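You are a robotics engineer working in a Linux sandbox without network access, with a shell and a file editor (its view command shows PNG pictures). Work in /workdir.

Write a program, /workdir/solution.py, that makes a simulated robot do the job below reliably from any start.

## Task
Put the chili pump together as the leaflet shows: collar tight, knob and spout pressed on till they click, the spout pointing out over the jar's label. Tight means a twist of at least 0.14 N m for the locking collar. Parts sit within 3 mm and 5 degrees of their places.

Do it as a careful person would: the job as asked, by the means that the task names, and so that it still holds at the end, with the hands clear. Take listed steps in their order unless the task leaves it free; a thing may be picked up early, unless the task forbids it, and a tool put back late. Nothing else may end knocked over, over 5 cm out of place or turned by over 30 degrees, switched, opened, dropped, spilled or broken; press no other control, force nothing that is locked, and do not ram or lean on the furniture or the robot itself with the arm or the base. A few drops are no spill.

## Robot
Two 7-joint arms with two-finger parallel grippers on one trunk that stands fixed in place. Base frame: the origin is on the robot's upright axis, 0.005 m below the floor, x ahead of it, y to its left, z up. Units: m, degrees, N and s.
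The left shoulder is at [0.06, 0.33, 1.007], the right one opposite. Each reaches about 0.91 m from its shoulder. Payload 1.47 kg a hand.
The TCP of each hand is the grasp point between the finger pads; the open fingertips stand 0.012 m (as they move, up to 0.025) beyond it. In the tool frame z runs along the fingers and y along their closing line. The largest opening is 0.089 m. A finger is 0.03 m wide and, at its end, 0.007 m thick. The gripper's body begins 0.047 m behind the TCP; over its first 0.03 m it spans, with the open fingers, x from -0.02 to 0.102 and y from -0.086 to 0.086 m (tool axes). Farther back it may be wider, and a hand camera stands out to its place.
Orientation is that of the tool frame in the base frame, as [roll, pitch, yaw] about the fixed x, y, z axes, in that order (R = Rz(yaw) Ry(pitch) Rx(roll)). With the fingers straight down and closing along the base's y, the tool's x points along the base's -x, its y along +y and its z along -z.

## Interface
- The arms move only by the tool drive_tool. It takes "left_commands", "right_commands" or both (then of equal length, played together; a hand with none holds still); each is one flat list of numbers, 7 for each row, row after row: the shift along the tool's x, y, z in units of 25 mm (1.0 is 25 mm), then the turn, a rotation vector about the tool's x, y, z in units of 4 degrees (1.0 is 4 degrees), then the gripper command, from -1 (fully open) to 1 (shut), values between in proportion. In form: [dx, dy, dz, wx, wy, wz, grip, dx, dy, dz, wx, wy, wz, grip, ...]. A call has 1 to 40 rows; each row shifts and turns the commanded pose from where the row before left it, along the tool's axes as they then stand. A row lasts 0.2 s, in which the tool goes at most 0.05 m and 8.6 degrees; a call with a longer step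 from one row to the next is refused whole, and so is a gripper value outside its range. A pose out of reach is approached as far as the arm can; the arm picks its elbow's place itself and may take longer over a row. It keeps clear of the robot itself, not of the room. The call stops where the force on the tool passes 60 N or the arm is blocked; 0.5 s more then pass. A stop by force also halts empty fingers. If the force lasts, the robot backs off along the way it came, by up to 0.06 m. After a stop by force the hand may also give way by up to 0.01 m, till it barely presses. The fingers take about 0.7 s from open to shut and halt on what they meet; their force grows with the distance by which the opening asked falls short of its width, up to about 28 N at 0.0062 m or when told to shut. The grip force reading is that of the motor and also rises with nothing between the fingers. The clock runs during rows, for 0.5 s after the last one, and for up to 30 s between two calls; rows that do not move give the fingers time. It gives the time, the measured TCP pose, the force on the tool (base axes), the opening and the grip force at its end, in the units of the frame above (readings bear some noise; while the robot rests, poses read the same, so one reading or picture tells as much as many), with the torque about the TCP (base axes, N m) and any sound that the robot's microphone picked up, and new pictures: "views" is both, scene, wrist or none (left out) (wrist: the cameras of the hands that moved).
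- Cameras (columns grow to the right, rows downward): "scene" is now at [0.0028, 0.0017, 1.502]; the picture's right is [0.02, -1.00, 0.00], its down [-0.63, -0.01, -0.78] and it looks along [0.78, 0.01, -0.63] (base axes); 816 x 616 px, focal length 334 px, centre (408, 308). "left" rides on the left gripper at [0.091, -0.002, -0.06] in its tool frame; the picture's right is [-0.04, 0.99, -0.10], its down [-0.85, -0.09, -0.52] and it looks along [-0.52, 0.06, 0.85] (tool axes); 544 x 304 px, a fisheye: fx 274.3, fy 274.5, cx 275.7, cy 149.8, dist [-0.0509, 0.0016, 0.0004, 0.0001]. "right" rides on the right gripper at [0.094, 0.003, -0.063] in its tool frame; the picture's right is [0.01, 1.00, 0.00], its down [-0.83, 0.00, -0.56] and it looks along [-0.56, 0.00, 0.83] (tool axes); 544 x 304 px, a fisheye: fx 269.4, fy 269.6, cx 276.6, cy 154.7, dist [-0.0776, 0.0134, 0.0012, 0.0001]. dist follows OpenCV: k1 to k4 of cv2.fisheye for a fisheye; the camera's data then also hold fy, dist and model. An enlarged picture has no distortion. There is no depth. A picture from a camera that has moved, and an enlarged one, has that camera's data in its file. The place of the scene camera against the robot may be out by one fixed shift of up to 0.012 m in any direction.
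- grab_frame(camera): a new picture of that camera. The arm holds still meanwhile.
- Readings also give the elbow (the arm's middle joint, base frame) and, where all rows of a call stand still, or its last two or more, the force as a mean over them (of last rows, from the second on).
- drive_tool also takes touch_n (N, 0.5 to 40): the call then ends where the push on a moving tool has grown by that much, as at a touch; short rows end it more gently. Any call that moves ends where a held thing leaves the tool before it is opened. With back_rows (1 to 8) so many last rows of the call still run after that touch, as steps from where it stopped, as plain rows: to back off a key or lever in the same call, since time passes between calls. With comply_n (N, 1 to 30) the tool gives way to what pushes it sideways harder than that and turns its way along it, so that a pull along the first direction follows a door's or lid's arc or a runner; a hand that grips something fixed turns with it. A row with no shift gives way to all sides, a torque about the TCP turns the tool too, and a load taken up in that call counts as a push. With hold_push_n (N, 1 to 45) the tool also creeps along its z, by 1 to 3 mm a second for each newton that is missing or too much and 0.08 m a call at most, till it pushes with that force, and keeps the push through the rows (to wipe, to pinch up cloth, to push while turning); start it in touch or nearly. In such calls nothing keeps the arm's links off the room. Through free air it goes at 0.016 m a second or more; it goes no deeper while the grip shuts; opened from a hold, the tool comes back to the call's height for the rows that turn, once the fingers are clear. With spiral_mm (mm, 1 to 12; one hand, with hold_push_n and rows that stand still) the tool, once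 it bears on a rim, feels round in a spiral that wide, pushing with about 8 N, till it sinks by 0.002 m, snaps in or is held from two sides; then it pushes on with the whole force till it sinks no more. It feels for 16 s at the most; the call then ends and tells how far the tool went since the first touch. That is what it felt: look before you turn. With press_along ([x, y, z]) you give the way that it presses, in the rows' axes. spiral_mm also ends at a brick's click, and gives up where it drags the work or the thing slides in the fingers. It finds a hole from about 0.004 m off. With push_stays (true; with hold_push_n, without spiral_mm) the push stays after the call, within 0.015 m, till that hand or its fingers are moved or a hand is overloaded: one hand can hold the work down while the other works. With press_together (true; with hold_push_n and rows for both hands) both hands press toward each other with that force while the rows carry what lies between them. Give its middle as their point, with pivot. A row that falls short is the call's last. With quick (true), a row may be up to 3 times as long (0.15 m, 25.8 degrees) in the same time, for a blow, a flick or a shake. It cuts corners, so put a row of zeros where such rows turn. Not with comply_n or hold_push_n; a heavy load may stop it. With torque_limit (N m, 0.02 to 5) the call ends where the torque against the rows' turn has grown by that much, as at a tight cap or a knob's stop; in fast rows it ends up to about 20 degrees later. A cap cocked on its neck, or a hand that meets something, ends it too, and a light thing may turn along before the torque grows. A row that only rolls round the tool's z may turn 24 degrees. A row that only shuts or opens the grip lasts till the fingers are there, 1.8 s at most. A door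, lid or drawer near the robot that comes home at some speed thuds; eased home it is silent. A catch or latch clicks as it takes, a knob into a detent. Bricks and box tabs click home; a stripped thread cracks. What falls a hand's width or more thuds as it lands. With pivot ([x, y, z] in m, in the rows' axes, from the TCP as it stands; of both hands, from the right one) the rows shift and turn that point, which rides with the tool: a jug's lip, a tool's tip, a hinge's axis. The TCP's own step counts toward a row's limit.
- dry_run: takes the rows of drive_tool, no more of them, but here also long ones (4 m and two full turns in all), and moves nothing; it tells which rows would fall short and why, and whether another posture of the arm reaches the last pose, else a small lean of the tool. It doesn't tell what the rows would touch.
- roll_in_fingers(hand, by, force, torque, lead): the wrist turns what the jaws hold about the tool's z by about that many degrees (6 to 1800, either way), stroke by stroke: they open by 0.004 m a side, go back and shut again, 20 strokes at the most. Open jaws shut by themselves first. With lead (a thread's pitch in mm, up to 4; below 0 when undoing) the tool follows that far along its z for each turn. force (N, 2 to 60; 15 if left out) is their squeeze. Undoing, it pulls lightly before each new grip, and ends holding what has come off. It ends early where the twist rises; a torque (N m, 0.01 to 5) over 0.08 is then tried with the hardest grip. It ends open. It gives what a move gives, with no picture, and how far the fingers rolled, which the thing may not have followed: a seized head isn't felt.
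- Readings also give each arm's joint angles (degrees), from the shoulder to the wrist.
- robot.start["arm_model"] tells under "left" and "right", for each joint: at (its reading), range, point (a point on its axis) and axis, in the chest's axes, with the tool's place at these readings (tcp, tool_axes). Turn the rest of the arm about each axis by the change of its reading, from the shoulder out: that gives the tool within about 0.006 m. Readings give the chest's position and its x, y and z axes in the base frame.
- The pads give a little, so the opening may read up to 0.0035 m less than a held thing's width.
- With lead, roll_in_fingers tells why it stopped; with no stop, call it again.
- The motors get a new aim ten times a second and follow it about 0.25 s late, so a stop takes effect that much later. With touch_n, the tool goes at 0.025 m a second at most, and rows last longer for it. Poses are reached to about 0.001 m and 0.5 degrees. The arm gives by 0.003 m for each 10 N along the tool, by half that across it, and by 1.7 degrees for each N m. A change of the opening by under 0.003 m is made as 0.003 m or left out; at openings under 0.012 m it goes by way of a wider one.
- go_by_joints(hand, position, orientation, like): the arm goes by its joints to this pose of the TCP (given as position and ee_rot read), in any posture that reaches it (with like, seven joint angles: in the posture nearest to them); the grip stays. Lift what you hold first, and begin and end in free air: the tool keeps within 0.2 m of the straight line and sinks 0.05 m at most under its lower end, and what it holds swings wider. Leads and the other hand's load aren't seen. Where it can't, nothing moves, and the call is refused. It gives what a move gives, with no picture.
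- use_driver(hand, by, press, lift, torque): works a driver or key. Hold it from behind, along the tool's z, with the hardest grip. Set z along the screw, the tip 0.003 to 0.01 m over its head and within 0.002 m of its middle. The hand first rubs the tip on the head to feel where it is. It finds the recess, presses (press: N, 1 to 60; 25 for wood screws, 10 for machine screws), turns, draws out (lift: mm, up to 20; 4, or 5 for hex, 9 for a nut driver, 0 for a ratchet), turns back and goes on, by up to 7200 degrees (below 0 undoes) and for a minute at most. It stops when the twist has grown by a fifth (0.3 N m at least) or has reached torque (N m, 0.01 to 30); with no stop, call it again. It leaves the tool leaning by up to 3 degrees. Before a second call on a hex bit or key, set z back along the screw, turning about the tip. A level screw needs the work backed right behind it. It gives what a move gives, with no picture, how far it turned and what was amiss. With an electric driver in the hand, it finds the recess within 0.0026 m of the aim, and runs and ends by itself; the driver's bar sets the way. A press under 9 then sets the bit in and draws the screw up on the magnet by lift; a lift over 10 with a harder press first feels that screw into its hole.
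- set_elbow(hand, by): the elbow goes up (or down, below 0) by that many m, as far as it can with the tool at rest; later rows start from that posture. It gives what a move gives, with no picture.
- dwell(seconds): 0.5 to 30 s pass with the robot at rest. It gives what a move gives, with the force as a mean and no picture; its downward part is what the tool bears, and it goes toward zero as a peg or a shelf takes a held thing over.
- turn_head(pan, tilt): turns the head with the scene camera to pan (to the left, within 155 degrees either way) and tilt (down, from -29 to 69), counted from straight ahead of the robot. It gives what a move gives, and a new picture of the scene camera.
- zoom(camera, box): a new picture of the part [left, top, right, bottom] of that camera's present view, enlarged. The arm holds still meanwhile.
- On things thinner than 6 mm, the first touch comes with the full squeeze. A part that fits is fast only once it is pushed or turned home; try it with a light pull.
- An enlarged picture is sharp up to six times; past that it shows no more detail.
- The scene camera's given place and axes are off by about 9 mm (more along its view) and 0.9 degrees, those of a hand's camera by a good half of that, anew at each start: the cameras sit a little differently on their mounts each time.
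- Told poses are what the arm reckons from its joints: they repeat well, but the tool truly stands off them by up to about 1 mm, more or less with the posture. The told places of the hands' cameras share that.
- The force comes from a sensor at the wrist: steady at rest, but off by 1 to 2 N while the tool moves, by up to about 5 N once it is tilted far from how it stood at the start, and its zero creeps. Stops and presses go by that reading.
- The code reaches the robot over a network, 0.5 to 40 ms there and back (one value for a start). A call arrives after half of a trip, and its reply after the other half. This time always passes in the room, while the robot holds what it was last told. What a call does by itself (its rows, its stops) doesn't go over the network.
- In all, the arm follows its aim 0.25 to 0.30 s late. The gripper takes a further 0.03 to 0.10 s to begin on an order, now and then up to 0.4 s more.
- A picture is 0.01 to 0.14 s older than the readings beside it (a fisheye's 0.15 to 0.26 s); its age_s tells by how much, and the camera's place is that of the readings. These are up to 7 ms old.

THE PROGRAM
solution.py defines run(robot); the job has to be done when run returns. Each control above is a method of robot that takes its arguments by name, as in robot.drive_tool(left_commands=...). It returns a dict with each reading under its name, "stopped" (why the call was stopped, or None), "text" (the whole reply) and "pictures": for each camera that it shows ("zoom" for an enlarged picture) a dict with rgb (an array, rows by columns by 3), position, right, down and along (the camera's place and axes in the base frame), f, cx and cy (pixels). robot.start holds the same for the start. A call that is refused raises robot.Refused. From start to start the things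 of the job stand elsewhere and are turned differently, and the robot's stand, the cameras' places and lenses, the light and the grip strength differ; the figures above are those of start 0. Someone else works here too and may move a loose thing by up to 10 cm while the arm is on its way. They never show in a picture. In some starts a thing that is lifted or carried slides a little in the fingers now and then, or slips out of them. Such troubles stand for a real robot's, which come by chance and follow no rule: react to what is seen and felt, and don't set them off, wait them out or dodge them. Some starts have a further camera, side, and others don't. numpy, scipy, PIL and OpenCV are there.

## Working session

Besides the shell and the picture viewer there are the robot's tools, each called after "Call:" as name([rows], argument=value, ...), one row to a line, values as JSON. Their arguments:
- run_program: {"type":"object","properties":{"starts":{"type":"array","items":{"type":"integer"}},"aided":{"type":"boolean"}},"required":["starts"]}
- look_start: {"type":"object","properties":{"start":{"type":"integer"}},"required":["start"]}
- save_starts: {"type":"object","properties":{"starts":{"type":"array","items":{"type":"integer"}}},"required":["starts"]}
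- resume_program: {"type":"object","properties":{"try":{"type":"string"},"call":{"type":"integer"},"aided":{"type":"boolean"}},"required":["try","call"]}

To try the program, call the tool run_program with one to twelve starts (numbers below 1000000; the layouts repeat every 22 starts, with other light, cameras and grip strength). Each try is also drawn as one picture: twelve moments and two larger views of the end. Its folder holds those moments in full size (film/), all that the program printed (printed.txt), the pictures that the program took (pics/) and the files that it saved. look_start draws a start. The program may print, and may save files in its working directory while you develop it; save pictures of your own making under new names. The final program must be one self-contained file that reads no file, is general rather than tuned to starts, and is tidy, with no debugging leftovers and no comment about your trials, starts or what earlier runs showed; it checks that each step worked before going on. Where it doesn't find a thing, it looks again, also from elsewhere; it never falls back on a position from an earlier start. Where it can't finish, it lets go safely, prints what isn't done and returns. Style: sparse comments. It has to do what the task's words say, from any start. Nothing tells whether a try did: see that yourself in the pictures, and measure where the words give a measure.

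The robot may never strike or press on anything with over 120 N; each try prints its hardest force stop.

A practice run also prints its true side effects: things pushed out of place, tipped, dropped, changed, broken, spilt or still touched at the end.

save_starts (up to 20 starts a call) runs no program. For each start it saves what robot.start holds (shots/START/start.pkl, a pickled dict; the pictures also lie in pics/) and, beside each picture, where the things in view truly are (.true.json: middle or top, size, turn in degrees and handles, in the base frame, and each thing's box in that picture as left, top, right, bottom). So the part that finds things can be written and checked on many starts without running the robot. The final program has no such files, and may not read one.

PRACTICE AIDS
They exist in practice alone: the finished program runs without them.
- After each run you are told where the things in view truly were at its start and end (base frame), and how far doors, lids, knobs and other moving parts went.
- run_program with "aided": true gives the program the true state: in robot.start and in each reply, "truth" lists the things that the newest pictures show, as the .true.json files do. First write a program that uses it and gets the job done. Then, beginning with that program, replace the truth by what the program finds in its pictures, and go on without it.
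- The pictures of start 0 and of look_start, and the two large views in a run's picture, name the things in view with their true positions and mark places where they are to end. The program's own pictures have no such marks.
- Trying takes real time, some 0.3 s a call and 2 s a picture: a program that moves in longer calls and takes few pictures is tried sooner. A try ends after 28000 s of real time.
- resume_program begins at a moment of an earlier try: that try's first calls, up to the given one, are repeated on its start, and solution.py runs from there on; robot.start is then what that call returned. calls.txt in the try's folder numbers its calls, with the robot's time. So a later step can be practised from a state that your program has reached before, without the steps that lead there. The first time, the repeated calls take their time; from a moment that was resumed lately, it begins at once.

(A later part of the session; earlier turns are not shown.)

```bash
cd /workdir; sed -n 290,315p src/j_job.py; cat src/g_plan.py
```

```text
    def set_down(self, tool):
        """Sets the held part on the table, unless it has shifted in the fingers on the way."""
        load = self.load
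        self.travel(load.arm, shift(z=LIFT) @ tool)
        expected = self.world.things[load.name].pose
        self.look_at_load()
        if gap(load.name, expected, self.world.things[load.name].pose) > 0.01:
            return False
        self.rig.creep(load.arm, shift(z=-0.015) @ tool, 4)
        return True

    def align(self, height):
        """Brings the held part over its place, judging both in the same pictures; gives the tool pose at that place."""
        world, rig, load = self.world, self.rig, self.load
        for _ in range(3):
            part = self.held()
            views = self.eyes.compare(part, ENTRY[load.name])
            if not views:
                return None
            if agreement(part, views, world.besides()) > LIKELY:
                load.grasp = inv(part.pose) @ rig.tool(load.arm)
            else:
                self.look_at_load()
            home = world.seat(load.name) @ load.grasp
            hover = shift(z=height) @ home
            if load.name in ('collar', 'knob'):


# ---------------------------------------------------------------- choosing grasps and ways

SPARE = 0.012  # the fingers open this much wider than a part
STANDOFF, LIFT = 0.06, 0.035


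class Grasps:
    """Tool poses in a part's frame, with the width that each grips and a cost."""

    def __init__(self, rows):
        self.poses, self.widths, self.costs = (np.array(column) for column in zip(*rows))

    def __getitem__(self, kept):
        return Grasps(zip(self.poses[kept], self.widths[kept], self.costs[kept]))

    def cheapest(self, cost, count):
        """So many of the cheapest grasps for each direction of the hand."""
        directions = np.unique(self.poses[:, :3, :3].round(3) + 0, axis=0, return_inverse=True)[1].ravel()
        order = np.argsort(cost)[:max(1, np.isfinite(cost).sum())]
        return self[np.concatenate([order[directions[order] == k][:count] for k in np.unique(directions)])]

    def free(self):
        return Grasps(zip(self.poses, self.widths, 0 * self.costs))


def pinches(handle, width, half_length, depths, azimuths, extra=lambda azimuth: 0):
    """The ways to pinch a cylinder that lies along the handle's z."""
    line = np.outer(np.linspace(-half_length, half_length, 15), UP)
    for tilt, aside, depth in itertools.product(range(-140, 141, 10), (-0.008, -0.004, 0, 0.004, 0.008), depths):
        pad = turn('y', tilt) @ DOWN @ shift(aside, 0, depth)
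        x, _, z = apply(inv(pad), line).T
        covered = np.mean((np.abs(x) < 0.0135) & (z < -0.001) & (z > -0.04))
        cost = 3 * (1 - covered) ** 2 + 15 * abs(aside) + 0.3 * (1 - depth / max(depths))
        for azimuth in azimuths:
            yield handle @ turn('z', azimuth) @ pad @ shift(z=-fingertip(width)), width, cost + extra(azimuth)


def opened(width):
    return gripper(round((width + SPARE) * 1000))


@functools.lru_cache(None)
def grasps_of(name):
    shallow = (0.003, 0.0055, 0.008)
    if name == 'body':  # it swings in the fingers unless they close along its long side
        rows = pinches(shift(0, BARREL_Y, 0.143), 0.032, 0.019, (0.012, 0.02), range(0, 360, 20),
                       lambda azimuth: 7 * abs(np.sin(np.radians(azimuth))))
    elif name == 'spout':
        tube = pose(rotation(swing(UP, SPOUT_PATH[6] - SPOUT_PATH[5])), SPOUT_PATH[5:7].mean(0))
        rows = [*pinches(shift(z=0.012), 0.022, 0.008, (0.001, *shallow), np.add.outer((0, 180), (-30, -15, 0, 15, 30, 90)).ravel()),
                *pinches(tube, 0.010, 0.012, (0.003,), (-9, 9, 171, 189), lambda azimuth: 3)]
    else:
        height, width, half_length, depths = {'plunger': (0.088, 0.008, 0.012, (0.004, 0.008, 0.014)),
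                                              'collar': (0.011, 0.044, 0.008, shallow),
                                              'knob': (0.011, 0.036, 0.007, shallow)}[name]
        rows = pinches(shift(z=height), width, half_length, depths, [0])
    return Grasps([row for row in rows if SHAPES[name].distance(apply(row[0], opened(row[1]).points)).min() > 0.003])


def twins(name, T):
    """The poses that look the same as this one."""
    if name not in ROUND:
        return T[None]
    start = heading(T[2]) if abs(T[2, 2]) < 0.9 else 0
    return T @ spins(start + np.arange(0, 360, 15))


class Options:
    """Tool poses and costs: a row for each pose of a part, a column for each grasp. The costs are hopeful till checked."""

    def __init__(self, tools, cost, widths):
        self.tools, self.cost, self.widths = tools, cost, widths
        self.checked = np.zeros(cost.shape, bool)

    def joined(self, other):
        return Options(np.vstack([self.tools, other.tools]), np.vstack([self.cost, other.cost]), self.widths)


class Choice:
    def __init__(self, cost=np.inf, arm=None, tools=(), width=None, slack=0):
        self.cost, self.arm, self.tools, self.width, self.slack = cost, arm, tools, width, slack


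def best_of(choices, complaint):
    best = min(choices, key=lambda choice: choice.cost)
    if not best.arm:
        raise Trouble(complaint)
    return best


class Planner:
    def __init__(self, world, arms):
        self.world, self.arms, self.chance = world, arms, np.random.default_rng(0)
        self.tried = []  # tool poses already used on this part: a second try is better made another way

    def options(self, arm, name, poses, grasps, rise=LIFT, extra=0, slack=0):
        """Grasps of a part in several poses, with room to rise from there. Slack uses up the margins."""
        tools = poses[:, None] @ grasps.poses
        cost = np.where(tools[..., 2, 2] < -0.25 + 0.15 * slack, grasps.costs + np.reshape(extra, (-1, 1)), np.inf)
        for move, ease, weight in ((lambda T: T, 0, 0.6), (lambda T: shift(z=rise) @ T, 0.2, 0.4), (backed, 0.4, 0.01)):
            left = np.isfinite(cost)
            cost[left] += weight * arm.strain(move(tools[left]), ease + 0.5 * slack)
        for ends in (tools[left], backed(tools[left])):
            cost[left] += np.where(self.world.forearm_clear(arm, ends, self.world.tall(name)), 0, np.inf)
        for tool in self.tried:
            cost[left] += (norm(tools[left][:, :3] - tool[:3]).max(1) < 0.35) * (norm(tools[left][:, :3, 3] - tool[:3, 3]) < 0.015)
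        for width in np.unique(grasps.widths):
            left = np.isfinite(cost) & (grasps.widths == width)
            free = self.world.hand_clearance(closing(tools[left], width), opened(width).corners, self.world.besides(name))
            cost[left] += np.where(free > 0.001 - 0.004 * slack, np.maximum(1 - free / 0.004, 0) ** 2, np.inf)
        return Options(tools, cost, grasps.widths)

    def tightness(self, name, tool, width, slack=0):
        """A cost for how close the opened hand comes to things on its way in."""
        way = np.array([backed(tool, distance) for distance in (0, 0.012, 0.03, STANDOFF)])
        free = self.world.hand_clearance(way, opened(width).points, self.world.besides(name))
        if free.min() < 0.001 - 0.004 * slack:
            return np.inf
        return 1.5 * max(1 - free[1:].min() / 0.01, 0) ** 2 + 2 * max(1 - free[0] / 0.0025, 0)

    def choose(self, arm, name, *stages, slack=0):
        """The grasp that is cheapest over all the stages, with its tool pose in each. Only the leaders are checked."""
        for _ in range(300):
            totals = sum(stage.cost.min(0) for stage in stages)
            leaders = [column for column in np.argsort(totals)[:6] if np.isfinite(totals[column])]
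            cells = [(stage, (stage.cost[:, column].argmin(), column)) for column in leaders for stage in stages]
            if not leaders:
                break
            if all(stage.checked[cell] for stage, cell in cells[:len(stages)]):
                tools = [stage.tools[cell] for stage, cell in cells[:len(stages)]]
                return Choice(totals[leaders[0]], arm, tools, stages[0].widths[leaders[0]], slack)
            for stage, cell in cells:
                if not stage.checked[cell]:
                    stage.cost[cell] += self.tightness(name, stage.tools[cell], stage.widths[cell[1]], slack)
                    stage.checked[cell] = True
        return Choice()

    def at_pump(self, arm, name, grasps, slack=0):
        return self.options(arm, name, twins(name, self.world.seat(name)), grasps, self.world.rise(name), 0, slack)

    def settled(self, name, options):
        """The options' costs, after a check of them all."""
        for width in np.unique(options.widths):
            left = np.isfinite(options.cost) & (options.widths == width)
            free = [self.world.hand_clearance(some, opened(width).points, self.world.besides(name))
                    for some in np.array_split(options.tools[left], 1 + left.sum() // 300)]
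            options.cost[left] += np.where(np.concatenate(free) > 0.0015, 0, np.inf)
        return options.cost

    def stopovers(self, name):
        """Poses in which the part may be let go on the table, and what it costs to bring it from there to the pump."""
        shape, grasps = SHAPES[name], grasps_of(name)
        spots, crowding = self.world.handy_spots(name, self.arms)
        places = np.array([shift(*spot) @ spins(range(0, 360, 15)) for spot in spots])
        if name == 'spout':  # stood on its tube a little past upright, it tips over to its other side
            stands = {side * 99: {side * 99: 0, side * 160: 2, side * 169: 3} for side in (1, -1)}
        elif name in ROUND and self.world.things[name].pose[2, 2] < 0.7:
            stands = {a: {a + tip: abs(a) / 30 + abs(tip) / 5 for tip in (0, -9, 9)} for a in (0, 90, -90)}
        else:
            stands = {0: {0: 0}}
        stances = np.array([resting(shape, turn('y', a)) for a in stands])
        low = np.array([apply(stances @ closing(grasp, width), opened(width).corners)[..., 2].min(1).max()
                        for grasp, width in zip(grasps.poses, grasps.widths)])
        useless = np.isinf(np.min([self.at_pump(arm, name, grasps).cost for arm in self.arms], axis=(0, 1)))
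        grasps = grasps.cheapest(np.where(low > 0.002, grasps.costs + useless, np.inf), 2)
        poses = (places @ stances[:, None, None]).reshape(-1, 4, 4)
        looks = poses[:, :3, 2 * (name in ROUND):].reshape(len(poses), -1)
        alike = norm(looks[:, None] - looks) < 0.002
        releases = [(k, resting(shape, turn('y', a)), extra) for k, stand in enumerate(stands.values()) for a, extra in stand.items()]
        stops = shift(z=0.003) @ np.array([places @ T for _, T, _ in releases]).reshape(-1, 4, 4)
        picks = [self.settled(name, self.options(arm, name, poses, grasps)) for arm in self.arms]
        drops = [self.options(arm, name, stops, grasps.free()).cost for arm in self.arms]
        ends = [self.settled(name, self.at_pump(arm, name, grasps.free())).min(0) for arm in self.arms]
        for _ in range(4):
            onward = np.min([pick + end for pick, end in zip(picks, ends)], axis=(0, 2))
            onward = np.where(alike, onward, np.inf).min(1).reshape(len(stands), *places.shape[:2])
            onward = np.minimum(onward + 2, (onward + np.roll(onward, 1, -1) + np.roll(onward, -1, -1)) / 3)
            costs = np.ravel([onward[k] + 1.5 + extra + (1 + extra) * crowding[:, None] for k, _, extra in releases])
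            ends = [np.minimum(end, (drop + costs[:, None]).min(0)) for end, drop in zip(ends, drops)]
        return stops[np.isfinite(costs)], costs[np.isfinite(costs)]

    def route(self, name, holds, picks, slack=0):
        """The best way to the pump with one of these grasps or, if that is awkward, to a stopover."""
        ends = {arm: self.at_pump(arm, name, grasps, slack) for arm, grasps in holds.items()}
        choices = [self.choose(arm, name, *picks[arm], ends[arm], slack=slack) for arm in holds]
        if min(choice.cost for choice in choices) > (9 if name == 'spout' else 4) + 4 * slack:
            poses, costs = self.stopovers(name)
            for arm, grasps in holds.items():
                stops = ends[arm].joined(self.options(arm, name, poses, grasps, LIFT, costs, slack))
                choices.append(self.choose(arm, name, *picks[arm], stops, slack=slack))
        return min(choices, key=lambda choice: choice.cost)

    def pick(self, name, slack=0):
        """How to take a part so that it can be brought on its way; if need be, with less margin."""
        self.world.rest_on_table(name)
        part, grasps, holds, picks = self.world.things[name], grasps_of(name), {}, {}
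        for arm in self.arms:
            cost = self.options(arm, name, twins(name, part.pose), grasps, slack=slack).cost.min(0)
            if name == 'body':
                cost += arm.strain(lifted(part) @ grasps.poses, slack)
            kept = grasps.cheapest(cost, 8)
            holds[arm], picks[arm] = kept.free(), [self.options(arm, name, twins(name, part.pose), kept, slack=slack)]
        choice = self.route(name, holds, picks, slack)
        if not choice.arm and slack >= 1:
            raise Lost(f'no hand can take the {name}')
        return choice if choice.arm else self.pick(name, slack + 0.5)

    def place(self, load):
        """The tool pose at which to set the held part down, and whether that is on the pump."""
        grasp = turn('z', -90 - heading(load.grasp[:3, 1])) @ load.grasp if load.name in ROUND else load.grasp
        choice = self.route(load.name, {load.arm: Grasps([(grasp, load.width, 0)])}, {load.arm: []}, 1)
        tool, = best_of([choice], f'the {load.name} cannot be brought to the pump').tools
        return tool, norm((tool @ inv(load.grasp) - self.world.seat(load.name))[:3, 3]) < 0.001

    def lay_aside(self, load):
        """The tool pose at which to lay the held part on a free spot nearby."""
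        spots, _ = self.world.free_spots(load.name)
        spots = spots[np.argsort(norm(spots - self.world.things[load.name].at))[:60:6]]
        poses = np.array([shift(*spot) @ resting(SHAPES[load.name], spin @ tilt)
                          for spot in spots for tilt in rests(load.name) for spin in spins(range(0, 360, 20))])
        options = self.options(load.arm, load.name, poses, Grasps([(load.grasp, load.width, 0)]), slack=1)
        return best_of([self.choose(load.arm, load.name, options, slack=1)], f'there is no room for the {load.name}').tools[0]

    def elbow_room(self, arm, angles, tools):
        """Postures to pass through first, so that the arm then follows the tools within its ranges and clear of the walls."""
        track = [arm.swings(angles).reshape(-1, 7)]
        for tool in tools[::2]:
            track.append(arm.follow(track[-1], tool))
        spines = arm.chain(np.vstack(track))[0].reshape(len(track), -1, 2, 6, 3)
        track = np.reshape(track, (len(track), -1, 2, 7))
        rooms, leeways = inside(self.world.walls, spines).min(-1) - ARM_RADIUS, arm.leeway(track)
        fine = (rooms > min(rooms[0, 0, 0] - 0.003, 0)) & (leeways > min(leeways[0, 0, 0] - 0.5, 1))
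        possible = np.logical_and.accumulate(fine[0] & (leeways[0] >= min(leeways[0, 0, 0], 7))) & fine.all(0)
        possible &= np.abs(np.diff(track, axis=0)).max((0, 3)) < 15  # no whirl through a singular posture
        excesses = [norm(spines[-1, :, :, 2] - arm.posture(tools[-1])[0]) / 0.14, np.abs(track[-1, :, :, 2]) / 60, (15 - leeways[-1]) / 6]
        cost = (0.3 * np.arange(len(possible))[:, None] + (np.maximum(excesses, 0) ** 2).sum(0)
                + (np.maximum(0.05 - rooms, 0) ** 2).mean(0) / 0.02 ** 2)
        steps, side = np.unravel_index(np.where(possible, cost, np.inf).argmin(), cost.shape)
        return track[0, 1:steps + 1, side] if possible.any() else None

    def routes(self, arm, a, b, laden):
        """Key coordinates from a to b, the best first. A load is carried low; an empty hand keeps well over things."""
        low, span = min(a[2], b[2]), norm((b - a)[:2])
        wanted = 0.04 if laden else max(min(max(a[2], b[2]), self.world.level + 0.3) - low, 0)
        share, spin, found = abs((b[2] > a[2]) - min(0.15 / (span + 1e-6), 0.5)), wrap(b[6] - a[6]), []
        for lap, lift, hop, pull, lean, sag in itertools.product((0, 1), (wanted, 0, 0.08, 0.13, 0.2, 0.28), (0, 0.035, 0.09),
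                                                                 (0, 0.06, 0.13, 0.22), (1, 0), {False, laden}):
            keys = np.array([a, a, b, b])
            keys[2:, 6] = a[6] + spin - 360 * lap * np.sign(spin)
            outward = keys[1:3, :2] - arm.shoulder[:2]
            keys[1:3, :2] -= pull * unit(outward) * (norm(outward)[:, None] > 0.4)
            keys[1:3, 2] = np.maximum(keys[1:3, 2] + hop, low + lift)
            keys[1:3, 3:6] *= lean
            keys = np.insert(keys, 2, keys[1] + share * (keys[2] - keys[1]), 0)
            keys[2, 2] = keys[1:4, 2].min() if sag else keys[2, 2]
            height = (keys[2, 2] if laden else keys[1:4, 2].min()) - low
            detour = (2 + 4 * laden) * pull + 0.36 * lap + 0.2 * (1 - lean) + 1.2 * abs(height - wanted)
            found.append((norm(np.diff(keys[:, :3], axis=0)).sum() + detour, keys))
        return [keys for _, keys in sorted(found, key=lambda route: route[0])]

    def way(self, arm, angles, start, goal, points, things, upright, laden):
        """Postures to begin with, and tool poses from start to goal that keep the points, which ride with the tool, clear."""
        world = self.world
        ends = world.hand_clearance(np.array([start, goal]), points, things) - 0.003
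        routes = self.routes(arm, coordinates(start, upright), coordinates(goal, upright), laden)
        for care, keys in itertools.product((1, 0.4), routes):
            tools = traced(keys, upright)
            fine = np.isfinite(arm.strain(tools, 1)) & world.forearm_clear(arm, tools, things)
            first = fine.argmax()
            if first < 30 / care and fine[first:].all() and arm.posture(tools[first])[5] * arm.roll_sign * angles[6] > -120 ** 2:
                some = tools[::3]
                wanted = np.min([end + 0.15 * care * norm(some[:, :3, 3] - T[:3, 3]) for end, T in zip(ends, (start, goal))], 0)
                if all((world.hand_clearance(some[k::4], points, things) > np.minimum(wanted[k::4], 0.022 * care)).all() for k in range(4)):
                    postures = self.elbow_room(arm, angles, tools)
                    if postures is not None:
                        return postures, tools
        raise NoWay('there is no clear way')

    def way_back(self, arm, angles, home, points, things):
        """Postures that lead a cornered arm, by its joints, back to where it rested."""
        world = self.world
        shares = np.linspace(0, 1, 3 * int(np.abs(home - angles).max() / 15) + 7)[:, None]
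        for spread in np.linspace(0, 45, 400):
            track = angles + shares * (home - angles) + np.sin(np.pi * shares) * self.chance.normal(0, spread, 7)
            spines, _, tools = arm.chain(track)
            rooms = np.c_[world.hand_clearance(tools, points, things), inside(world.walls, spines).min(1) - ARM_RADIUS,
                          world.clearance(spines[:, 2:] - 0.05 * UP, things).min(1), arm.leeway(track) / 200, arm.room(tools),
                          np.c_[spines[:, 4:, 0], tools[:, 0, 3]].min(1) - arm.shoulder[0] - 0.08]
            if (rooms > np.minimum(rooms[[0, -1]].min(0) - 0.002, 0.03)).all():
                return track[3::3]
        raise NoWay('there is no way back')


def backed(tools, distance=STANDOFF):
    return tools @ shift(z=-distance)


def closing(tools, width):
    """Where the opened hand would reach as far as the fingertips do once they are closed on the part."""
    return tools @ shift(z=fingertip(width) - fingertip(width + SPARE))


def lifted(part):
    """The part's pose when just picked up. The body is also stood upright, about its lowest point."""
    if part.name != 'body':
        return shift(z=LIFT) @ part.pose
    points = part.point(part.shape.points)
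    low = points[points[:, 2] < points[:, 2].min() + 0.004].mean(0)
    T = shift(*low) @ pose(rotation(swing(part.pose[:3, 2], UP))) @ shift(*-low) @ part.pose
    return shift(z=LIFT + points[:, 2].min() - apply(T, part.shape.points)[:, 2].min()) @ T


def coordinates(tool, upright):
    """Place, lean and spin of a tool pose; upright is the tool's turn when there is neither lean nor spin."""
    R = tool[:3, :3] @ upright[:3, :3].T
    lean = swing(UP, R[:, 2])
    return np.r_[tool[:3, 3], lean, heading(rotation(-lean) @ R[:, 0])]


def traced(keys, upright):
    """Tool poses along the key coordinates, about 5 mm or 1.5 degrees apart."""
    rows = [keys[0]]
    for a, b in zip(keys, keys[1:]):
        change = b - a
        steps = max(norm(change[:3]) / 0.005, (np.degrees(norm(change[3:6])) + abs(change[6])) / 1.5)
        rows += list(np.linspace(a, b, int(np.ceil(steps)) + 1)[1:])
    rows = np.array(rows)
    tools = spins(rows[:, 6]) @ upright
    tools[:, :3, :3], tools[:, :3, 3] = rotation(rows[:, 3:6]) @ tools[:, :3, :3], rows[:, :3]
    return tools
```

```bash
cd /workdir; cat src/f_world.py src/h_rig.py; cat dev/sub.py
```

```text
# ---------------------------------------------------------------- what is where

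class Trouble(Exception):
    pass


class NoWay(Trouble):
    pass


class Lost(Trouble):
    pass


def make(name, T):
    return Thing(name, SHAPES[name], T)


def inside(outline, points):
    """How far points lie inside a convex outline, seen from above."""
    return -(points[..., :2] @ outline[:, :2].T + outline[:, 2]).max(-1)


class World:
    def __init__(self):
        self.things = {}
        self.fitted = []  # the parts that sit in their places
        self.table, self.walls = None, np.array([(0, 1, -0.53), (0, -1, -0.53)])

    @property
    def level(self):
        return self.things['board'].at[2] if 'board' in self.things else 0

    @property
    def focus(self):
        """The middle of the work."""
        return np.mean([self.things[name].middle for name in ('board', 'jar') if name in self.things], axis=0)

    def set_table(self, corners):
        """Every edge of the table but the front one may have a wall along it."""
        self.table = ConvexHull(corners).equations
        self.walls = self.table[self.table[:, 2] < 0]

    def besides(self, *names):
        return [thing for thing in self.things.values() if thing.name not in names]

    def tall(self, *names):
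        return [thing for thing in self.besides(*names) if thing.middle[2] + thing.shape.radius > self.level + 0.13]

    def seat(self, name):
        return self.things['jar' if name == 'body' else 'body'].pose @ SEATS[name]

    def socket(self, name):
        return apply(self.seat(name), SOCKET * UP)

    def reseat(self):
        """The jar and the fitted parts go by where the body was seen."""
        for name in self.fitted[1:]:
            self.things[name] = make(name, self.seat(name))
        if self.fitted:
            self.things['jar'] = make('jar', self.things['body'].pose @ inv(SEATS['body']))

    def misfit(self, name):
        """How the part stands against its place: sideways, too high, tilted, turned."""
        T = inv(self.seat(name)) @ self.things[name].pose
        probe = UP * (PLATE_UNDER if name == 'body' else 0.005)
        away = apply(T, probe) - probe
        return norm(away[:2]), away[2], angle(T[:3, 2], UP), 0 if name in ROUND else heading(T[:3, 0])

    def entered(self, name):
        sideways, high, tilt, yaw = self.misfit(name)
        if name == 'body':
            return sideways < 0.02 and -0.006 < high < 0.03 and abs(yaw) < 30
        return sideways < 0.006 and -0.006 < high < ENTRY[name] - 0.003 and tilt < 20

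    def rise(self, name):
        """How far above its place a part has to be brought before it is lowered."""
        return self.misfit(name)[1] + 0.004 if self.entered(name) else ENTRY[name] + 0.016

    def clearance(self, points, things):
        flat = points.reshape(-1, 3)
        free = np.minimum(np.minimum(flat[:, 2] - self.level, inside(self.walls, flat)), 0.05)
        for thing in things:
            near = norm(flat - thing.middle) < thing.shape.radius + 0.05
            free[near] = np.minimum(free[near], thing.distance(flat[near]))
        return free.reshape(points.shape[:-1])

    def hand_clearance(self, tools, points, things):
        margin = np.clip((-points[:, 2] - 0.02) / 6, 0, 0.015)
        return (self.clearance(apply(tools, points), things) - margin).min(-1)

    def forearm_clear(self, arm, tools, things):
        elbow, wrist = arm.posture(tools)[:2]
        points = np.vstack([wrist + share * (elbow - wrist) - 0.03 * UP for share in (0, 0.15, 0.3, 0.45)])
        clear = inside(self.walls, points) > ARM_RADIUS + 0.01
        for thing in things:
            near = norm(points - thing.middle) < thing.shape.radius + 0.055
            clear[near] &= thing.distance(points[near]) > 0.055
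        return clear.reshape(4, -1).all(0)

    def ground(self, centre, radius, step):
        """A grid of spots on the table and on the board."""
        ticks = np.arange(-radius, radius, step)
        spots = np.stack(np.meshgrid(centre[0] + ticks, centre[1] + ticks, [self.level]), -1).reshape(-1, 3)
        spots = spots[inside(self.table, spots) > -0.02]
        spots[:, 2] += BOARD_TOP * (self.past_board(spots) < 0)
        return spots

    def rest_on_table(self, name):
        """A part that lies on the table or the board tells their height better than a look from afar."""
        part, board = self.things[name], self.things['board']
        points = part.point(part.shape.points)
        high = (points[:, 2] - self.level - BOARD_TOP * (self.past_board(points) < -0.004)).min()
        if abs(high) < 0.007:
            board.pose = shift(z=high) @ board.pose

    def past_board(self, spots):
        return (np.abs(apply(inv(self.things['board'].pose), spots)[:, :2]) - BOARD_HALF).max(1)

    def free_spots(self, name):
        """Flat spots with room for a part, and how much room is to spare at each."""
        footprint = {'body': 0.06, 'spout': 0.052}.get(name, 0.024)
        spots = self.ground(self.things['board'].at, 0.5, 0.015)
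        room = np.minimum(inside(self.table, spots) - 0.03, 3 * (np.abs(self.past_board(spots)) - footprint) + footprint)
        for thing, height in itertools.product(self.besides(name, 'board'), (0.01, 0.11)):
            room = np.minimum(room, thing.distance(spots + height * UP) - 0.035 * (name == 'body'))
        for radius, _, x, y in BOARD_PEGS:
            room = np.minimum(room, norm(spots - self.things['board'].point((x, y, BOARD_TOP))) - radius)
        room -= footprint
        return spots[room > 0.015], room[room > 0.015]

    def handy_spots(self, name, arms):
        """A few free spots near both arms, with a cost for being crowded or close to the table's edge."""
        spots, room = self.free_spots(name)
        distances = np.array([norm((spots - arm.shoulder)[:, :2]) for arm in arms])
        crowding = 3 * np.maximum(0.045 - room, 0) + np.maximum(0.16 - inside(self.table, spots), 0)
        wish, chosen = 0.6 * distances.max(0) + 0.4 * distances.min(0) + crowding, []
        while len(chosen) < 8 and np.isfinite(wish).any():
            chosen.append(wish.argmin())
            wish[norm(spots - spots[chosen[-1]]) < 0.07] = np.inf
        return spots[chosen], 10 * crowding[chosen]


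# ---------------------------------------------------------------- talking to the robot

def camera_pose(picture):
    left, _, right = np.linalg.svd(np.transpose([picture['right'], picture['down'], picture['along']]))
    return pose(left @ right, picture['position'])


def straight(start, goal, length=0.005, degrees=2):
    change = offset(goal, start)
    steps = int(max(norm(change[:3]) / length, np.degrees(norm(change[3:])) / degrees)) + 1
    return [nudged(start, change * k / steps) for k in range(steps + 1)]


class Rig:
    def __init__(self, robot):
        self.robot, self.state = robot, dict(robot.start)
        self.arms = [Arm(name, robot.start) for name in ('left', 'right')]
        self.named = {arm.name: arm for arm in self.arms}
        self.grips = {arm: -1.0 for arm in self.arms}
        self.lenses = {name: robot.start['pictures'][name] for name in ('scene', 'left', 'right')}
        self.mounts = {arm.name: inv(self.tool(arm)) @ camera_pose(self.lenses[arm.name]) for arm in self.arms}
        self.corrections = {name: np.eye(4) for name in self.lenses}
        self.clicked = False

    def call(self, control, **arguments):
        try:
            reply = getattr(self.robot, control)(**arguments)
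        except self.robot.Refused as refusal:
            raise Trouble(f'{control} was refused: {refusal}')
        self.state.update(reply)
        self.clicked |= bool(re.search('heard.*(click|snap)', reply['text']))
        return reply

    def reading(self, arm, what):
        return np.array(self.state[f'{arm.name}_{what}'])

    def tool(self, arm):
        return pose(Rotation.from_euler('xyz', self.reading(arm, 'ee_rot'), degrees=True).as_matrix(),
                    self.reading(arm, 'position'))

    def width(self, arm):
        return float(self.reading(arm, 'gripper_width'))

    def angles(self, arm):
        return self.reading(arm, 'joint angles')

    def pads(self, arm):
        return self.tool(arm) @ shift(z=fingertip(self.width(arm)) - 0.01)

    def gripper(self, arm):
        return gripper(round(self.width(arm) * 1000))

    def links(self, arm):
        return arm.links(self.angles(arm))

    def rows(self, arm, steps, **options):
        """Plays steps (shift, then rotation vector, in the tool's axes); tells why it stopped, if it did."""
        rows = [[*step[:3] / 0.025, *np.degrees(step[3:]) / 4, self.grips[arm]] for step in steps]
        for first in range(0, len(rows), 40):
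            commands = {f'{arm.name}_commands': np.ravel(rows[first:first + 40]).tolist()}
            stopped = self.call('drive_tool', **commands, **options)['stopped']
            if stopped:
                return stopped

    def drive(self, arm, tools, **options):
        steps = [offset(inv(a) @ b, np.eye(4)) for a, b in zip(tools, tools[1:])]
        return self.rows(arm, [*steps, np.zeros(6)], **options)

    def pass_through(self, arm, postures):
        modelled = arm.chain(np.vstack([self.angles(arm), *postures]))[2]
        for angles, tool in zip(postures, modelled[1:] @ inv(modelled[0]) @ self.tool(arm)):
            orientation = Rotation.from_matrix(tool[:3, :3]).as_euler('xyz', degrees=True)
            self.call('go_by_joints', hand=arm.name, position=tool[:3, 3].tolist(), orientation=orientation.tolist(), like=angles.tolist())

    def move(self, arm, goal):
        stopped = self.drive(arm, straight(self.tool(arm), goal, 0.012, 5))
        if stopped or norm(self.tool(arm)[:3, 3] - goal[:3, 3]) > 0.006:
            raise Trouble(stopped or 'the hand fell short')

    def creep(self, arm, goal, force, pace=0.003):
        """Goes slowly toward the goal till something resists with that force; tells the distance left."""
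        left = np.inf
        for _ in range(6):
            stopped = self.drive(arm, straight(self.tool(arm), goal, pace), touch_n=force)
            before, left = left, norm(self.tool(arm)[:3, 3] - goal[:3, 3])
            if not stopped or before - left < 0.001:
                break
        return left

    def push(self, arm, force, steps=np.zeros((6, 6)), **options):
        """Plays steps while bearing down."""
        return self.rows(arm, steps, hold_push_n=force, press_along=(-self.tool(arm)[2, :3]).tolist(), **options)

    def moment(self, arm, centre):
        """The torque on the hand about a point."""
        return self.reading(arm, 'torque') + np.cross(self.tool(arm)[:3, 3] - centre, self.reading(arm, 'force'))

    def twist(self, arm, centre, degrees, force=0, **options):
        """Turns the hand about the upright through a point; tells whether it was stopped."""
        tool, count = self.tool(arm), int(abs(degrees) / 7) + 1
        steps = [np.r_[0, 0, 0, np.radians(degrees / count) * tool[2, :3]]] * count + [np.zeros(6)] * 2
        options['pivot'] = apply(inv(tool), centre).tolist()
        return self.push(arm, force, steps, **options) if force else self.rows(arm, steps, **options)

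    def grip(self, arm, width):
        self.grips[arm] = float(np.clip(1 - 2 * width / OPEN, -1, 1))
        self.rows(arm, np.zeros((2, 6)))

    def turn_head(self, point):
        toward = point - self.lenses['scene']['position']
        reply = self.call('turn_head', pan=float(heading(toward)), tilt=float(min(angle(toward, UP) - 90, 69)))
        self.lenses['scene'] = reply['pictures']['scene']

    def camera(self, name):
        told = self.tool(self.named[name]) @ self.mounts[name] if name in self.named else camera_pose(self.lenses[name])
        return told @ self.corrections[name]

    def view(self, name, picture):
        view = View(picture, camera_pose(picture), Thing(name, None, self.corrections[name], (0.00007,) * 3 + (0.035,) * 3))
        for arm in self.arms:
            view.screens += [Thing('gripper', self.gripper(arm).screen, self.tool(arm)), self.links(arm)]
        return view

    def overview(self):
        return self.view('scene', self.call('grab_frame', camera='scene')['pictures']['scene'])

    def zoom(self, name, point, radius):
        """An enlarged view around a point, or None if that camera does not face it."""
        lens, local = self.lenses[name], apply(inv(self.camera(name)), point)
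        if local[2] < 0.02:
            return None
        size = np.array(lens['rgb'].shape[1::-1])
        half = max(radius / local[2], 50 / lens['f']) * (np.ones(2) if 'dist' in lens else size / size[1])
        flat = local[:2] / local[2] + half * np.array([(0, 0), (-1, -1), (1, -1), (1, 1), (-1, 1)])
        if 'dist' in lens:
            flat = cv2.fisheye.distortPoints(flat[None], np.eye(3), np.array(lens['dist'], float))[0]
        middle, *corners = flat * [lens['f'], lens.get('fy', lens['f'])] + [lens['cx'], lens['cy']]
        low, high = np.sort(corners, axis=0)[1:3]
        span = np.minimum(high - low, size)
        if (np.abs(middle - size / 2) > size / 2 + span / 4).any():
            return None
        low = np.clip(low, 0, size - span)
        return self.view(name, self.call('zoom', camera=name, box=np.r_[low, low + span].round(1).tolist())['pictures']['zoom'])

    def shoot(self, point, radius):
        return [view for view in (self.zoom(name, point, radius) for name in self.lenses) if view]
import glob
def sub(f,a,b):
    f=glob.glob('/workdir/src/'+f+'*')[0] if '/' not in f else f
    s=open(f).read(); assert s.count(a)==1,(f,a,s.count(a)); open(f,'w').write(s.replace(a,b))
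def redef(f,name,text):
    """replace the def of that name"""
    import ast
    f=glob.glob('/workdir/src/'+f+'*')[0]; s=open(f).read()
    n=[n for n in ast.walk(ast.parse(s)) if isinstance(n,ast.FunctionDef) and n.name==name]; assert len(n)==1,(name,len(n)); n=n[0]
    L=s.split('\n'); a=min([n.lineno]+[d.lineno for d in n.decorator_list])-1
    open(f,'w').write('\n'.join(L[:a]+(text.strip('\n').split('\n') if text else [])+L[n.end_lineno+(0 if text else 1):]))
```

```bash
cd /workdir; cat src/e_arm.py; cat dev/t2.py; cat dev/debug.py; ls; ls runs 2>/dev/null | tail; ls tries 2>/dev/null | tail
```

```text
# ---------------------------------------------------------------- arms

OPEN = 0.089
ARM_RADIUS = 0.09
REST = np.array([0.28, 0, 0.14])  # where an idle hand waits, from its shoulder
DOWN = turn('x', 180)


class Gripper:
    """The gripper at one opening. Its housing is to keep more distance from things than its fingers."""

    def __init__(self, width):
        self.shape, half, tip = Shape(1), width / 2, fingertip(width)
        for s in (-1, 1):
            self.shape.block((-0.015, 0.015), (s * half, s * (half + 0.007)), (tip - 0.045, tip))
            self.shape.block((-0.009, 0.009), (s * half, s * (half + 0.014)), (tip - 0.045, tip - 0.009))
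        fingers = self.shape.skin(0.0076)
        for s in (-1, 1):
            self.shape.block((-0.017, 0.017), (s * (half + 0.004), s * (half + 0.028)), (-0.05, tip - 0.042))
        self.shape.block((-0.012, 0.012), (-half - 0.042, half + 0.042), (-0.085, -0.045))
        self.shape.block((-0.024, 0.024), (-0.055, 0.055), (-0.08, -0.047))
        self.shape.block((-0.06, 0.038), (-0.052, 0.052), (-0.15, -0.078))
        self.shape.rod((0, 0, -0.15), (0, 0, -0.29), 0.046, False)
        self.screen = copy.copy(self.shape)
        self.shape.block((0.078, 0.114), (-0.022, 0.022), (-0.088, -0.048))
        self.shape.rod((0.095, 0, -0.085), (0.04, 0, -0.135), 0.015, False)
        housing = self.shape.skin(0.022)
        self.points = np.vstack([fingers, housing[housing[:, 2] < tip - 0.0455]])
        self.corners = self.shape.skin(0.15)


@functools.lru_cache(None)
def gripper(millimetres):
    return Gripper(millimetres / 1000)


class Arm:
    """What an arm can reach with its elbow up, reckoned from the robot's own model of it."""

    def __init__(self, name, start):
        model = start['arm_model'][name]
        chest = pose(np.transpose(start['chest axes']), start['chest position'])
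        points, axes = np.array(model['point']), unit(model['axis'])
        along = unit(model['tcp'] - points[6])
        self.name, self.shoulder = name, apply(chest, points[1])
        self.chest, self.points, self.axes = chest, points, axes
        self.angles, self.ranges = np.array(model['at']), np.array(model['range'])
        self.twists = [shift(*p) @ np.pad(np.cross(np.eye(3), a), (0, 1)) @ shift(*-p) for p, a in zip(points, axes)]
        self.tcp = pose(np.transpose(model['tool_axes']), model['tcp'])
        self.upper, self.fore = norm(points[3] - points[1]), norm(points[4] - points[3])
        self.length, self.crank = (model['tcp'] - points[4]) @ along, norm(np.cross(points[6] - points[4], along))
        self.kink = np.arcsin(norm(np.cross(axes[4], unit(points[4] - points[3]))))
        self.roll_sign = np.sign(axes[6] @ along)
        side = np.sign(self.shoulder[1])
        self.rest = shift(*self.shoulder + REST) @ turn('z', side * 140) @ DOWN

    def posture(self, tools):
        """For tool poses: elbow, wrist, stretch (1 is straight), and the last three joints' angles."""
        along = tools[..., :3, 2]
        hub = tools[..., :3, 3] - self.length * along - self.shoulder
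        forearm = unit(hub) - 0.4 * UP
        for _ in range(4):
            outward = unit(forearm - along * (forearm * along).sum(-1, keepdims=True))
            wrist = hub - self.crank * outward
            span, line, level = norm(wrist)[..., None], unit(wrist), unit(np.cross(UP, wrist))
            rise = np.cross(line, level)
            part = np.clip((span ** 2 + self.upper ** 2 - self.fore ** 2) / (2 * span), -self.upper, self.upper)
            height = np.sqrt(self.upper ** 2 - part ** 2)
            dip = np.arctan2(height, span - part) + self.kink
            forearm = line * np.cos(dip) - rise * np.sin(dip)
        roll = np.degrees(np.arctan2(-(tools[..., :3, 1] * outward).sum(-1), (tools[..., :3, 0] * outward).sum(-1)))
        return (self.shoulder + line * part + rise * height, self.shoulder + wrist, span[..., 0] / (self.upper + self.fore),
                angle(np.cross(forearm, along), level), angle(forearm, along), roll)

    def room(self, tools):
        """How far the back of the hand keeps from the arm's own foot."""
        hub = tools[..., :3, 3] - self.length * tools[..., :3, 2] - self.shoulder
        return norm(np.maximum(hub, [-np.inf, -np.inf, 0])) - 0.185

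    def strain(self, tools, slack=0):
        """A cost for each tool pose, infinite where it is out of reach. Slack (0 to 1) uses up the margins."""
        _, _, stretch, twist, bend, roll = self.posture(tools)
        room = self.room(tools)
        excesses = [(stretch - 0.92) / 0.07, (0.12 - room) / 0.05, twist / 150, (twist - 125) / 25, (35 - bend) / 25,
                    (roll / 190) ** 2, angle(tools[..., :3, 2], -UP) / 55]
        fine = ((room > 0.025 * (1 - slack)) & (stretch < 0.982 + 0.012 * slack)
                & (bend < 135 + 10 * slack) & (np.abs(roll) < 157 + 11 * slack))
        return np.where(fine, (np.maximum(excesses, 0) ** 2).sum(0), np.inf)

    def leeway(self, angles):
        """How far the joints are from the nearest end of a range."""
        return np.minimum(angles - self.ranges[:, 0], self.ranges[:, 1] - angles).min(-1)

    def chain(self, angles):
        """For rows of joint angles: the arm's spine, its Jacobian and the tool's pose."""
        frames = [np.tile(self.chest, (len(angles), 1, 1))]
        for twist, change in zip(self.twists, np.radians(angles - self.angles).T[..., None, None]):
            frames.append(frames[-1] @ (np.eye(4) + np.sin(change) * twist + (1 - np.cos(change)) * twist @ twist))
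        joints = np.stack([apply(T, [point])[:, 0] for T, point in zip(frames, self.points)], 1)
        axes = np.stack([T[:, :3, :3] @ axis for T, axis in zip(frames, self.axes)], 1)
        tools, spine = frames[-1] @ self.tcp, joints[:, [1, 2, 3, 4, 4, 6]]
        spine[:, [1, 3]] += (axes * (axes * (joints[:, [3]] - joints)).sum(-1, keepdims=True))[:, [2, 4]]
        return spine, np.dstack([np.cross(axes, tools[:, None, :3, 3] - joints), axes]).transpose(0, 2, 1), tools

    def follow(self, angles, tool):
        """The joint angles after a small move of the tool: the robot changes them as little as it can."""
        _, jacobians, tools = self.chain(angles)
        errors = np.c_[tool[:3, 3] - tools[:, :3, 3], rotvec(tool[:3, :3] @ inv(tools[:, :3, :3]))]
        return angles + np.degrees(np.linalg.pinv(jacobians, 0.003) @ errors[..., None])[..., 0]

    def swings(self, angles, count=5):
        """Joint angles with the elbow swung round step by step, to either side, while the tool stays."""
        _, jacobians, (tool,) = self.chain(angles[None])
        steps, ways = [np.array([angles, angles])], np.linalg.svd(jacobians)[2][:, -1] * [[1], [-1]]
        for _ in range(count):
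            idle = np.linalg.svd(self.chain(steps[-1])[1])[2][:, -1]
            ways = idle * np.sign((idle * ways).sum(1, keepdims=True))
            steps.append(self.follow(self.follow(steps[-1] + 20 * ways, tool), tool))
        return np.array(steps)

    def links(self, angles):
        """The upper arm and the forearm at these joint angles."""
        spine, shape = self.chain(angles[None])[0][0], Shape(1)
        for a, b, radius in zip(spine, spine[1:], (0.09, 0.07, 0.07, 0.07)):
            shape.rod(a + 0.05 * unit(a - b), b + 0.05 * unit(b - a), radius, False)
        return Thing(self.name + ' arm', shape, np.eye(4))
from lib import *
import time
def loadworld(f):
    w=pickle.load(open(f,'rb')); W=World(); W.things={n:make(n,T) for n,T in w['things'].items()}; W.table,W.fitted=w['table'],list(w['fitted']); W.walls=W.table[W.table[:,2]<0]; W.w=w; return W
def world(s):
    W=loadworld(f'../rec/w{s}.pkl'); T=pickle.load(open(f'../rec/{s}.pkl','rb'))['truth']; T['board']=T['jar']
    for n,t in W.things.items():
        if 0: t.pose=shift(z=T[n]['foot_top_z'][0]-t.point(t.shape.points)[:,2].min())@t.pose
    return W
def getarms(s): d=pickle.load(open(f'/workdir/shots/{s%22}/start.pkl','rb')); return [Arm(h,d) for h in ('left','right')]
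def pz(T): return f"{angle(T[:3,2],-UP):.0f}@{heading(T[:3,2]):.0f}"
def one(a):
    s,flip=a
    arms=getarms(s); W=world(s); P=Planner(W,arms); out=f'{s:2}'
    for n in ORDER:
        t0=time.time()
        if n in PARTS:
         out+=f' |{n[:2]}'
         if flip: t=W.things[n]; t.pose=shift(*t.middle[:2],W.level+BOARD_TOP*(W.past_board(t.middle[None])[0]<.01))@resting(t.shape,pose(t.pose[:3,:3])@turn('y',flip if n!='spout' else 162*np.sign(-t.pose[2,0])))
         try:
          for k in range(6):
            c=P.pick(n); arm,tool,w=c.arm,c.tools[0],c.width; L=Load(arm,n,inv(W.things[n].pose)@tool,w); t2,on=P.place(L); T=t2@inv(L.grasp)
            out+=f" {arm.name[0]}{'T' if w==.01 else ''} {pz(tool)}>{pz(t2)} ({c.cost:.1f})"
            if n=='spout' and T[2,2]<-.8:
                out+='TOP'; a=angle(T[:3,2],UP); T=shift(*apply(T,SHAPES[n].middle)[:2],apply(T,SHAPES[n].points)[:,2].min())@resting(SHAPES[n],pose(T[:3,:3])@turn('y',(99-a)*np.sign(-T[2,0])))
            elif n in ROUND and not on:
                a=np.degrees(np.arctan2(-T[2,0],T[2,2])); T=shift(*apply(T,SHAPES[n].middle)[:2],apply(T,SHAPES[n].points)[:,2].min())@resting(SHAPES[n],pose(T[:3,:3])@turn('y',round(a/90)*90-a))
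            W.things[n].pose=T
            if on: break
            out+=str(T[:2,3].round(2))
          out+=f' {time.time()-t0:.0f}s'
         except Trouble as e: out+=' FAIL '+str(e)[:12]
        W.things[n].pose=W.seat(n); W.fitted.append(n)
    return out
if __name__=='__main__':
  PARTS=os.environ.get('P',' '.join(ORDER)).split()
  for n in PARTS: grasps_of(n)
  import multiprocessing as mp
  with mp.Pool(2) as P:
    for o in P.imap(one,[(k,int(os.environ.get('F',0))) for k in [int(a) for a in sys.argv[1:]] or [k for k in range(22) if os.path.exists(f'../rec/w{k}.pkl')]]): print(o,flush=True)


# ======== dev hooks
import time as _t, pickle as _p, traceback as _tb
np.set_printoptions(precision=4, suppress=True, linewidth=170)
_D = dict(n=0, truth={}, views=[], job=None, depth=0)
def _log(*a):
    with open('log.txt', 'a') as f: print(f"{_D['job'].rig.state['time_s']:6.1f}" if _D['job'] else '', ' ' * _D['depth'], *a, file=f)
def _pz(T): return f"{T[:3,3].round(4)} lean {angle(T[:3,2],UP):.1f}@{heading(T[:3,2]):.0f} x@{heading(T[:3,0]):.1f}"
_call = Rig.call
def call(self, control, **k):
    r = _call(self, control, **k)
    for t in r.get('truth') or []: _D['truth'][t['name'].split()[-1]] = t
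    if control not in ('zoom', 'grab_frame'):
        h = k.get('hand') or ('left' if 'left_commands' in k else 'right')
        extra = [l.split('; the commanded')[0].replace('the force on the tool changed by as much as was asked', 'TOUCH') for l in r['text'].split('\n') if not l.startswith(('left_', 'right_', 'chest', 'head', 'time_s', 'stops so far', 'truth', 'left joints', 'right joints'))]
        o = {a: b for a, b in k.items() if not a.endswith('commands') and a not in ('pivot', 'press_along', 'position', 'orientation', 'hand')}
        if 'like' in o: o = ('LIKE', np.round(o['like']), r[h + '_joint angles'])
        if _D['job']:
            a = [a for a in self.arms if a.name == h][0]; c = inside(_D['job'].world.walls, a.chain(np.array([r[h + '_joint angles']]))[0]).min()
            if c < .1: extra.append(f'WALL {c:.3f}')
        _log('.', h[0], len(k.get(h + '_commands', [])) // 7, o or '', r[h + '_position'], r[h + '_ee_rot'], 'F', r[h + '_force'], 'M', r[h + '_torque'], 'w', r[h + '_gripper_width'], *extra)
    return r
Rig.call = call
def _draw(tag, views, things):
    ims = []
    for v in views:
        im = v.rgb.copy()
        for t in things:
            for p in v.trace(t, _D['job'].world.besides())[2]: cv2.circle(im, tuple(int(x) for x in np.round(p * 16)), 14, (0, 255, 0), -1, cv2.LINE_AA, 4)
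        ims.append(np.pad(im, ((0, max(0, 616 - im.shape[0])), (0, 0), (0, 0)))[:616])
    _D['n'] += 1
    if ims: cv2.imwrite(f"d{_D['n']:03d}_{tag}.jpg", np.hstack(ims)[..., ::-1], [1, 80])
    return f"d{_D['n']:03d}"
_shoot = Rig.shoot
def shoot(self, *a):
    _D['views'] = _shoot(self, *a); return _D['views']
Rig.shoot = shoot
def _err(t):
    tr = _D['truth'].get(t.name)
    return '' if not tr else f"err {((t.middle - tr['centre']) * 1000).round(1)} true yaw {tr['yaw']} tilt {tr['tilt']}"
def _wrap(cls, name, after=None, before=None):
    f = getattr(cls, name)
    def g(self, *a, **k):
        if cls is Job: _D['job'] = self if hasattr(self, 'rig') else None
        if before is not False: _log(name, before(self, *a) if before else '')
        _D['depth'] += 1; t0 = _t.process_time()
        try: r = f(self, *a, **k)
        except Trouble as e:
            if not hasattr(e, 'seen'): e.seen = 1; _log('TROUBLE in', name, e)
            raise
        finally: _D['depth'] -= 1
        if after: _log(name, '->', after(self, r, *a), f'{_t.process_time() - t0:.1f}s')
        return r
    setattr(cls, name, g)
def _dump(tag):
    j = _D['job']; w = j.world
    _p.dump(dict(things={n: t.pose for n, t in w.things.items()}, fitted=w.fitted, level=w.level, table=w.table, angles=[j.rig.reading(a,'joint angles') for a in j.rig.arms], tools=[j.rig.tool(a) for a in j.rig.arms],
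                 load=j.load and (j.load.arm.name, j.load.name, j.load.grasp, j.load.width)), open(f"w{_D['n']:03d}_{tag}.pkl", 'wb')); return f"w{_D['n']:03d}"
_wrap(Eyes, 'calibrate_hand', lambda s, r, arm: (r, (offset(s.rig.corrections[arm.name], np.eye(4)) * [1000, 1000, 1000, 57.3, 57.3, 57.3]).round(2)), False)
_wrap(Eyes, 'match_cameras', lambda s, r, *a: (r, s.world.level, (offset(s.rig.corrections['scene'], np.eye(4)) * [1000, 1000, 1000, 57.3, 57.3, 57.3]).round(2), list(s.world.things), _draw('survey', _D['views'], s.world.besides())), False)
_wrap(Eyes, 'check', lambda s, r, t, v: f"{t.name} {r:.2f} {_pz(t.pose)} tint {s.tint(t, v):.2f} {_err(t)} {_draw(t.name, _D['views'], [t])}", False)
_wrap(Eyes, 'best_guess', lambda s, r, n, v, odd, *a: f"{n} odd{odd} {a[0].round(2)} h={a[2]} {r[0]:.2f} {r[1] and _err(r[1])} {_keep(s, r, n, v, odd, a)}", False)
_wrap(Eyes, 'seek', lambda s, r, n, *a: f"{r[0]:.2f} old {r[1] and agreement(r[1], s.backdrop, s.world.besides(n)) if s.backdrop else 0}"[:14], False)
def _keep(s, r, n, v, odd, a):
    tr = _D['truth'].get(n)
    if not s.backdrop or not tr or np.abs(tr['centre'] - a[0])[:2].max() > .7 * a[1] or (a[2] is None) != (tr['centre'][2] < s.world.level + .11): return ''
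    def pack(v): return dict(rgb=cv2.imencode('.jpg', v.rgb, [1, 97])[1], f=v.f, cx=v.centre[0] + .5, cy=v.centre[1] + .5, pose=v.pose, name=v.camera.name)
    _D['n'] += 1
    _p.dump(dict(views=[pack(x) for x in v], backdrop=[pack(x) for x in s.backdrop], first=s.first_seen, whites=s.whites, args=(n, odd, *a), truth=tr), open(f"k{_D['n']:03d}.pkl", 'wb')); return _dump('seek')
_wrap(Planner, 'pick', lambda s, r, *a: (r.arm.name, round(r.cost, 2), _pz(r.tools[0]), _pz(r.tools[1])), lambda s, *a: _dump('pick'))
_wrap(Planner, 'place', lambda s, r, *a: (_pz(r[0]), r[1]), lambda s, *a: _dump('place'))
_wrap(Job, 'prepare')
_wrap(Eyes, 'find_board', lambda s, r: (r, r and _pz(s.world.things['board'].pose)), False)
_wrap(Eyes, 'read_label', lambda s, r: (r, _pz(s.world.things['jar'].pose)), False)
_wrap(Eyes, 'gauge', lambda s, r, n: f"{r} {agreement(s.world.things[n], _D['views'], s.world.besides()):.2f} {np.round(s.world.misfit(n), 4)} {_err(s.world.things[n])} {_draw('gauge', _D['views'], [s.world.things[n]])}", False)
_wrap(Job, 'travel', None, lambda s, arm, g, *a: arm.name + ' ' + _pz(g))
_wrap(Job, 'advance', lambda s, r, n: (n, r, np.round(s.world.misfit(n), 4)), lambda s, n: n)
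_wrap(Job, 'look_at_load', lambda s, r: f"{agreement(s.world.things[s.load.name], _D['views'], s.world.besides()):.2f} {_pz(s.world.things[s.load.name].pose)} {_err(s.world.things[s.load.name])} {_draw('load', _D['views'], [s.world.things[s.load.name]])}", False)
_wrap(Job, 'align', lambda s, r, *a: f"{r is not None and _pz(r)} {_draw('align', _D['views'], [s.world.things[n] for n in {s.load.name, 'body'}])}")
_wrap(Job, 'sink', lambda s, r, h: (r, round((s.rig.tool(s.load.arm) - h)[2, 3], 4)))
_wrap(Job, 'stroke', lambda s, r, *a: (r[0].name, _pz(r[1]), r[3]), False)
for _n in ('bear', 'straddle', 'snap', 'tighten', 'press', 'let_go', 'set_down', 'peek'): _wrap(Job, _n)
_wrap(Planner, 'way_back')
_way = Planner.way
def way(self, arm, angles, start, goal, points, things, *a):
    try: return _way(self, arm, angles, start, goal, points, things, *a)
    except Trouble:
        _log('NOWAY', _dump('way')); _p.dump((arm.name, angles, start, goal, points, [t.name for t in things], a), open(f"y{_D['n']:03d}.pkl", 'wb')); raise
Planner.way = way
__pycache__
dev
pics
rec
runs
shots
solution.py
src
start0
view
055_start168
055_start169
055_start170
055_start171
055_start172
055_start173
055_start174
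055_start175
056_start168
056_start175
```

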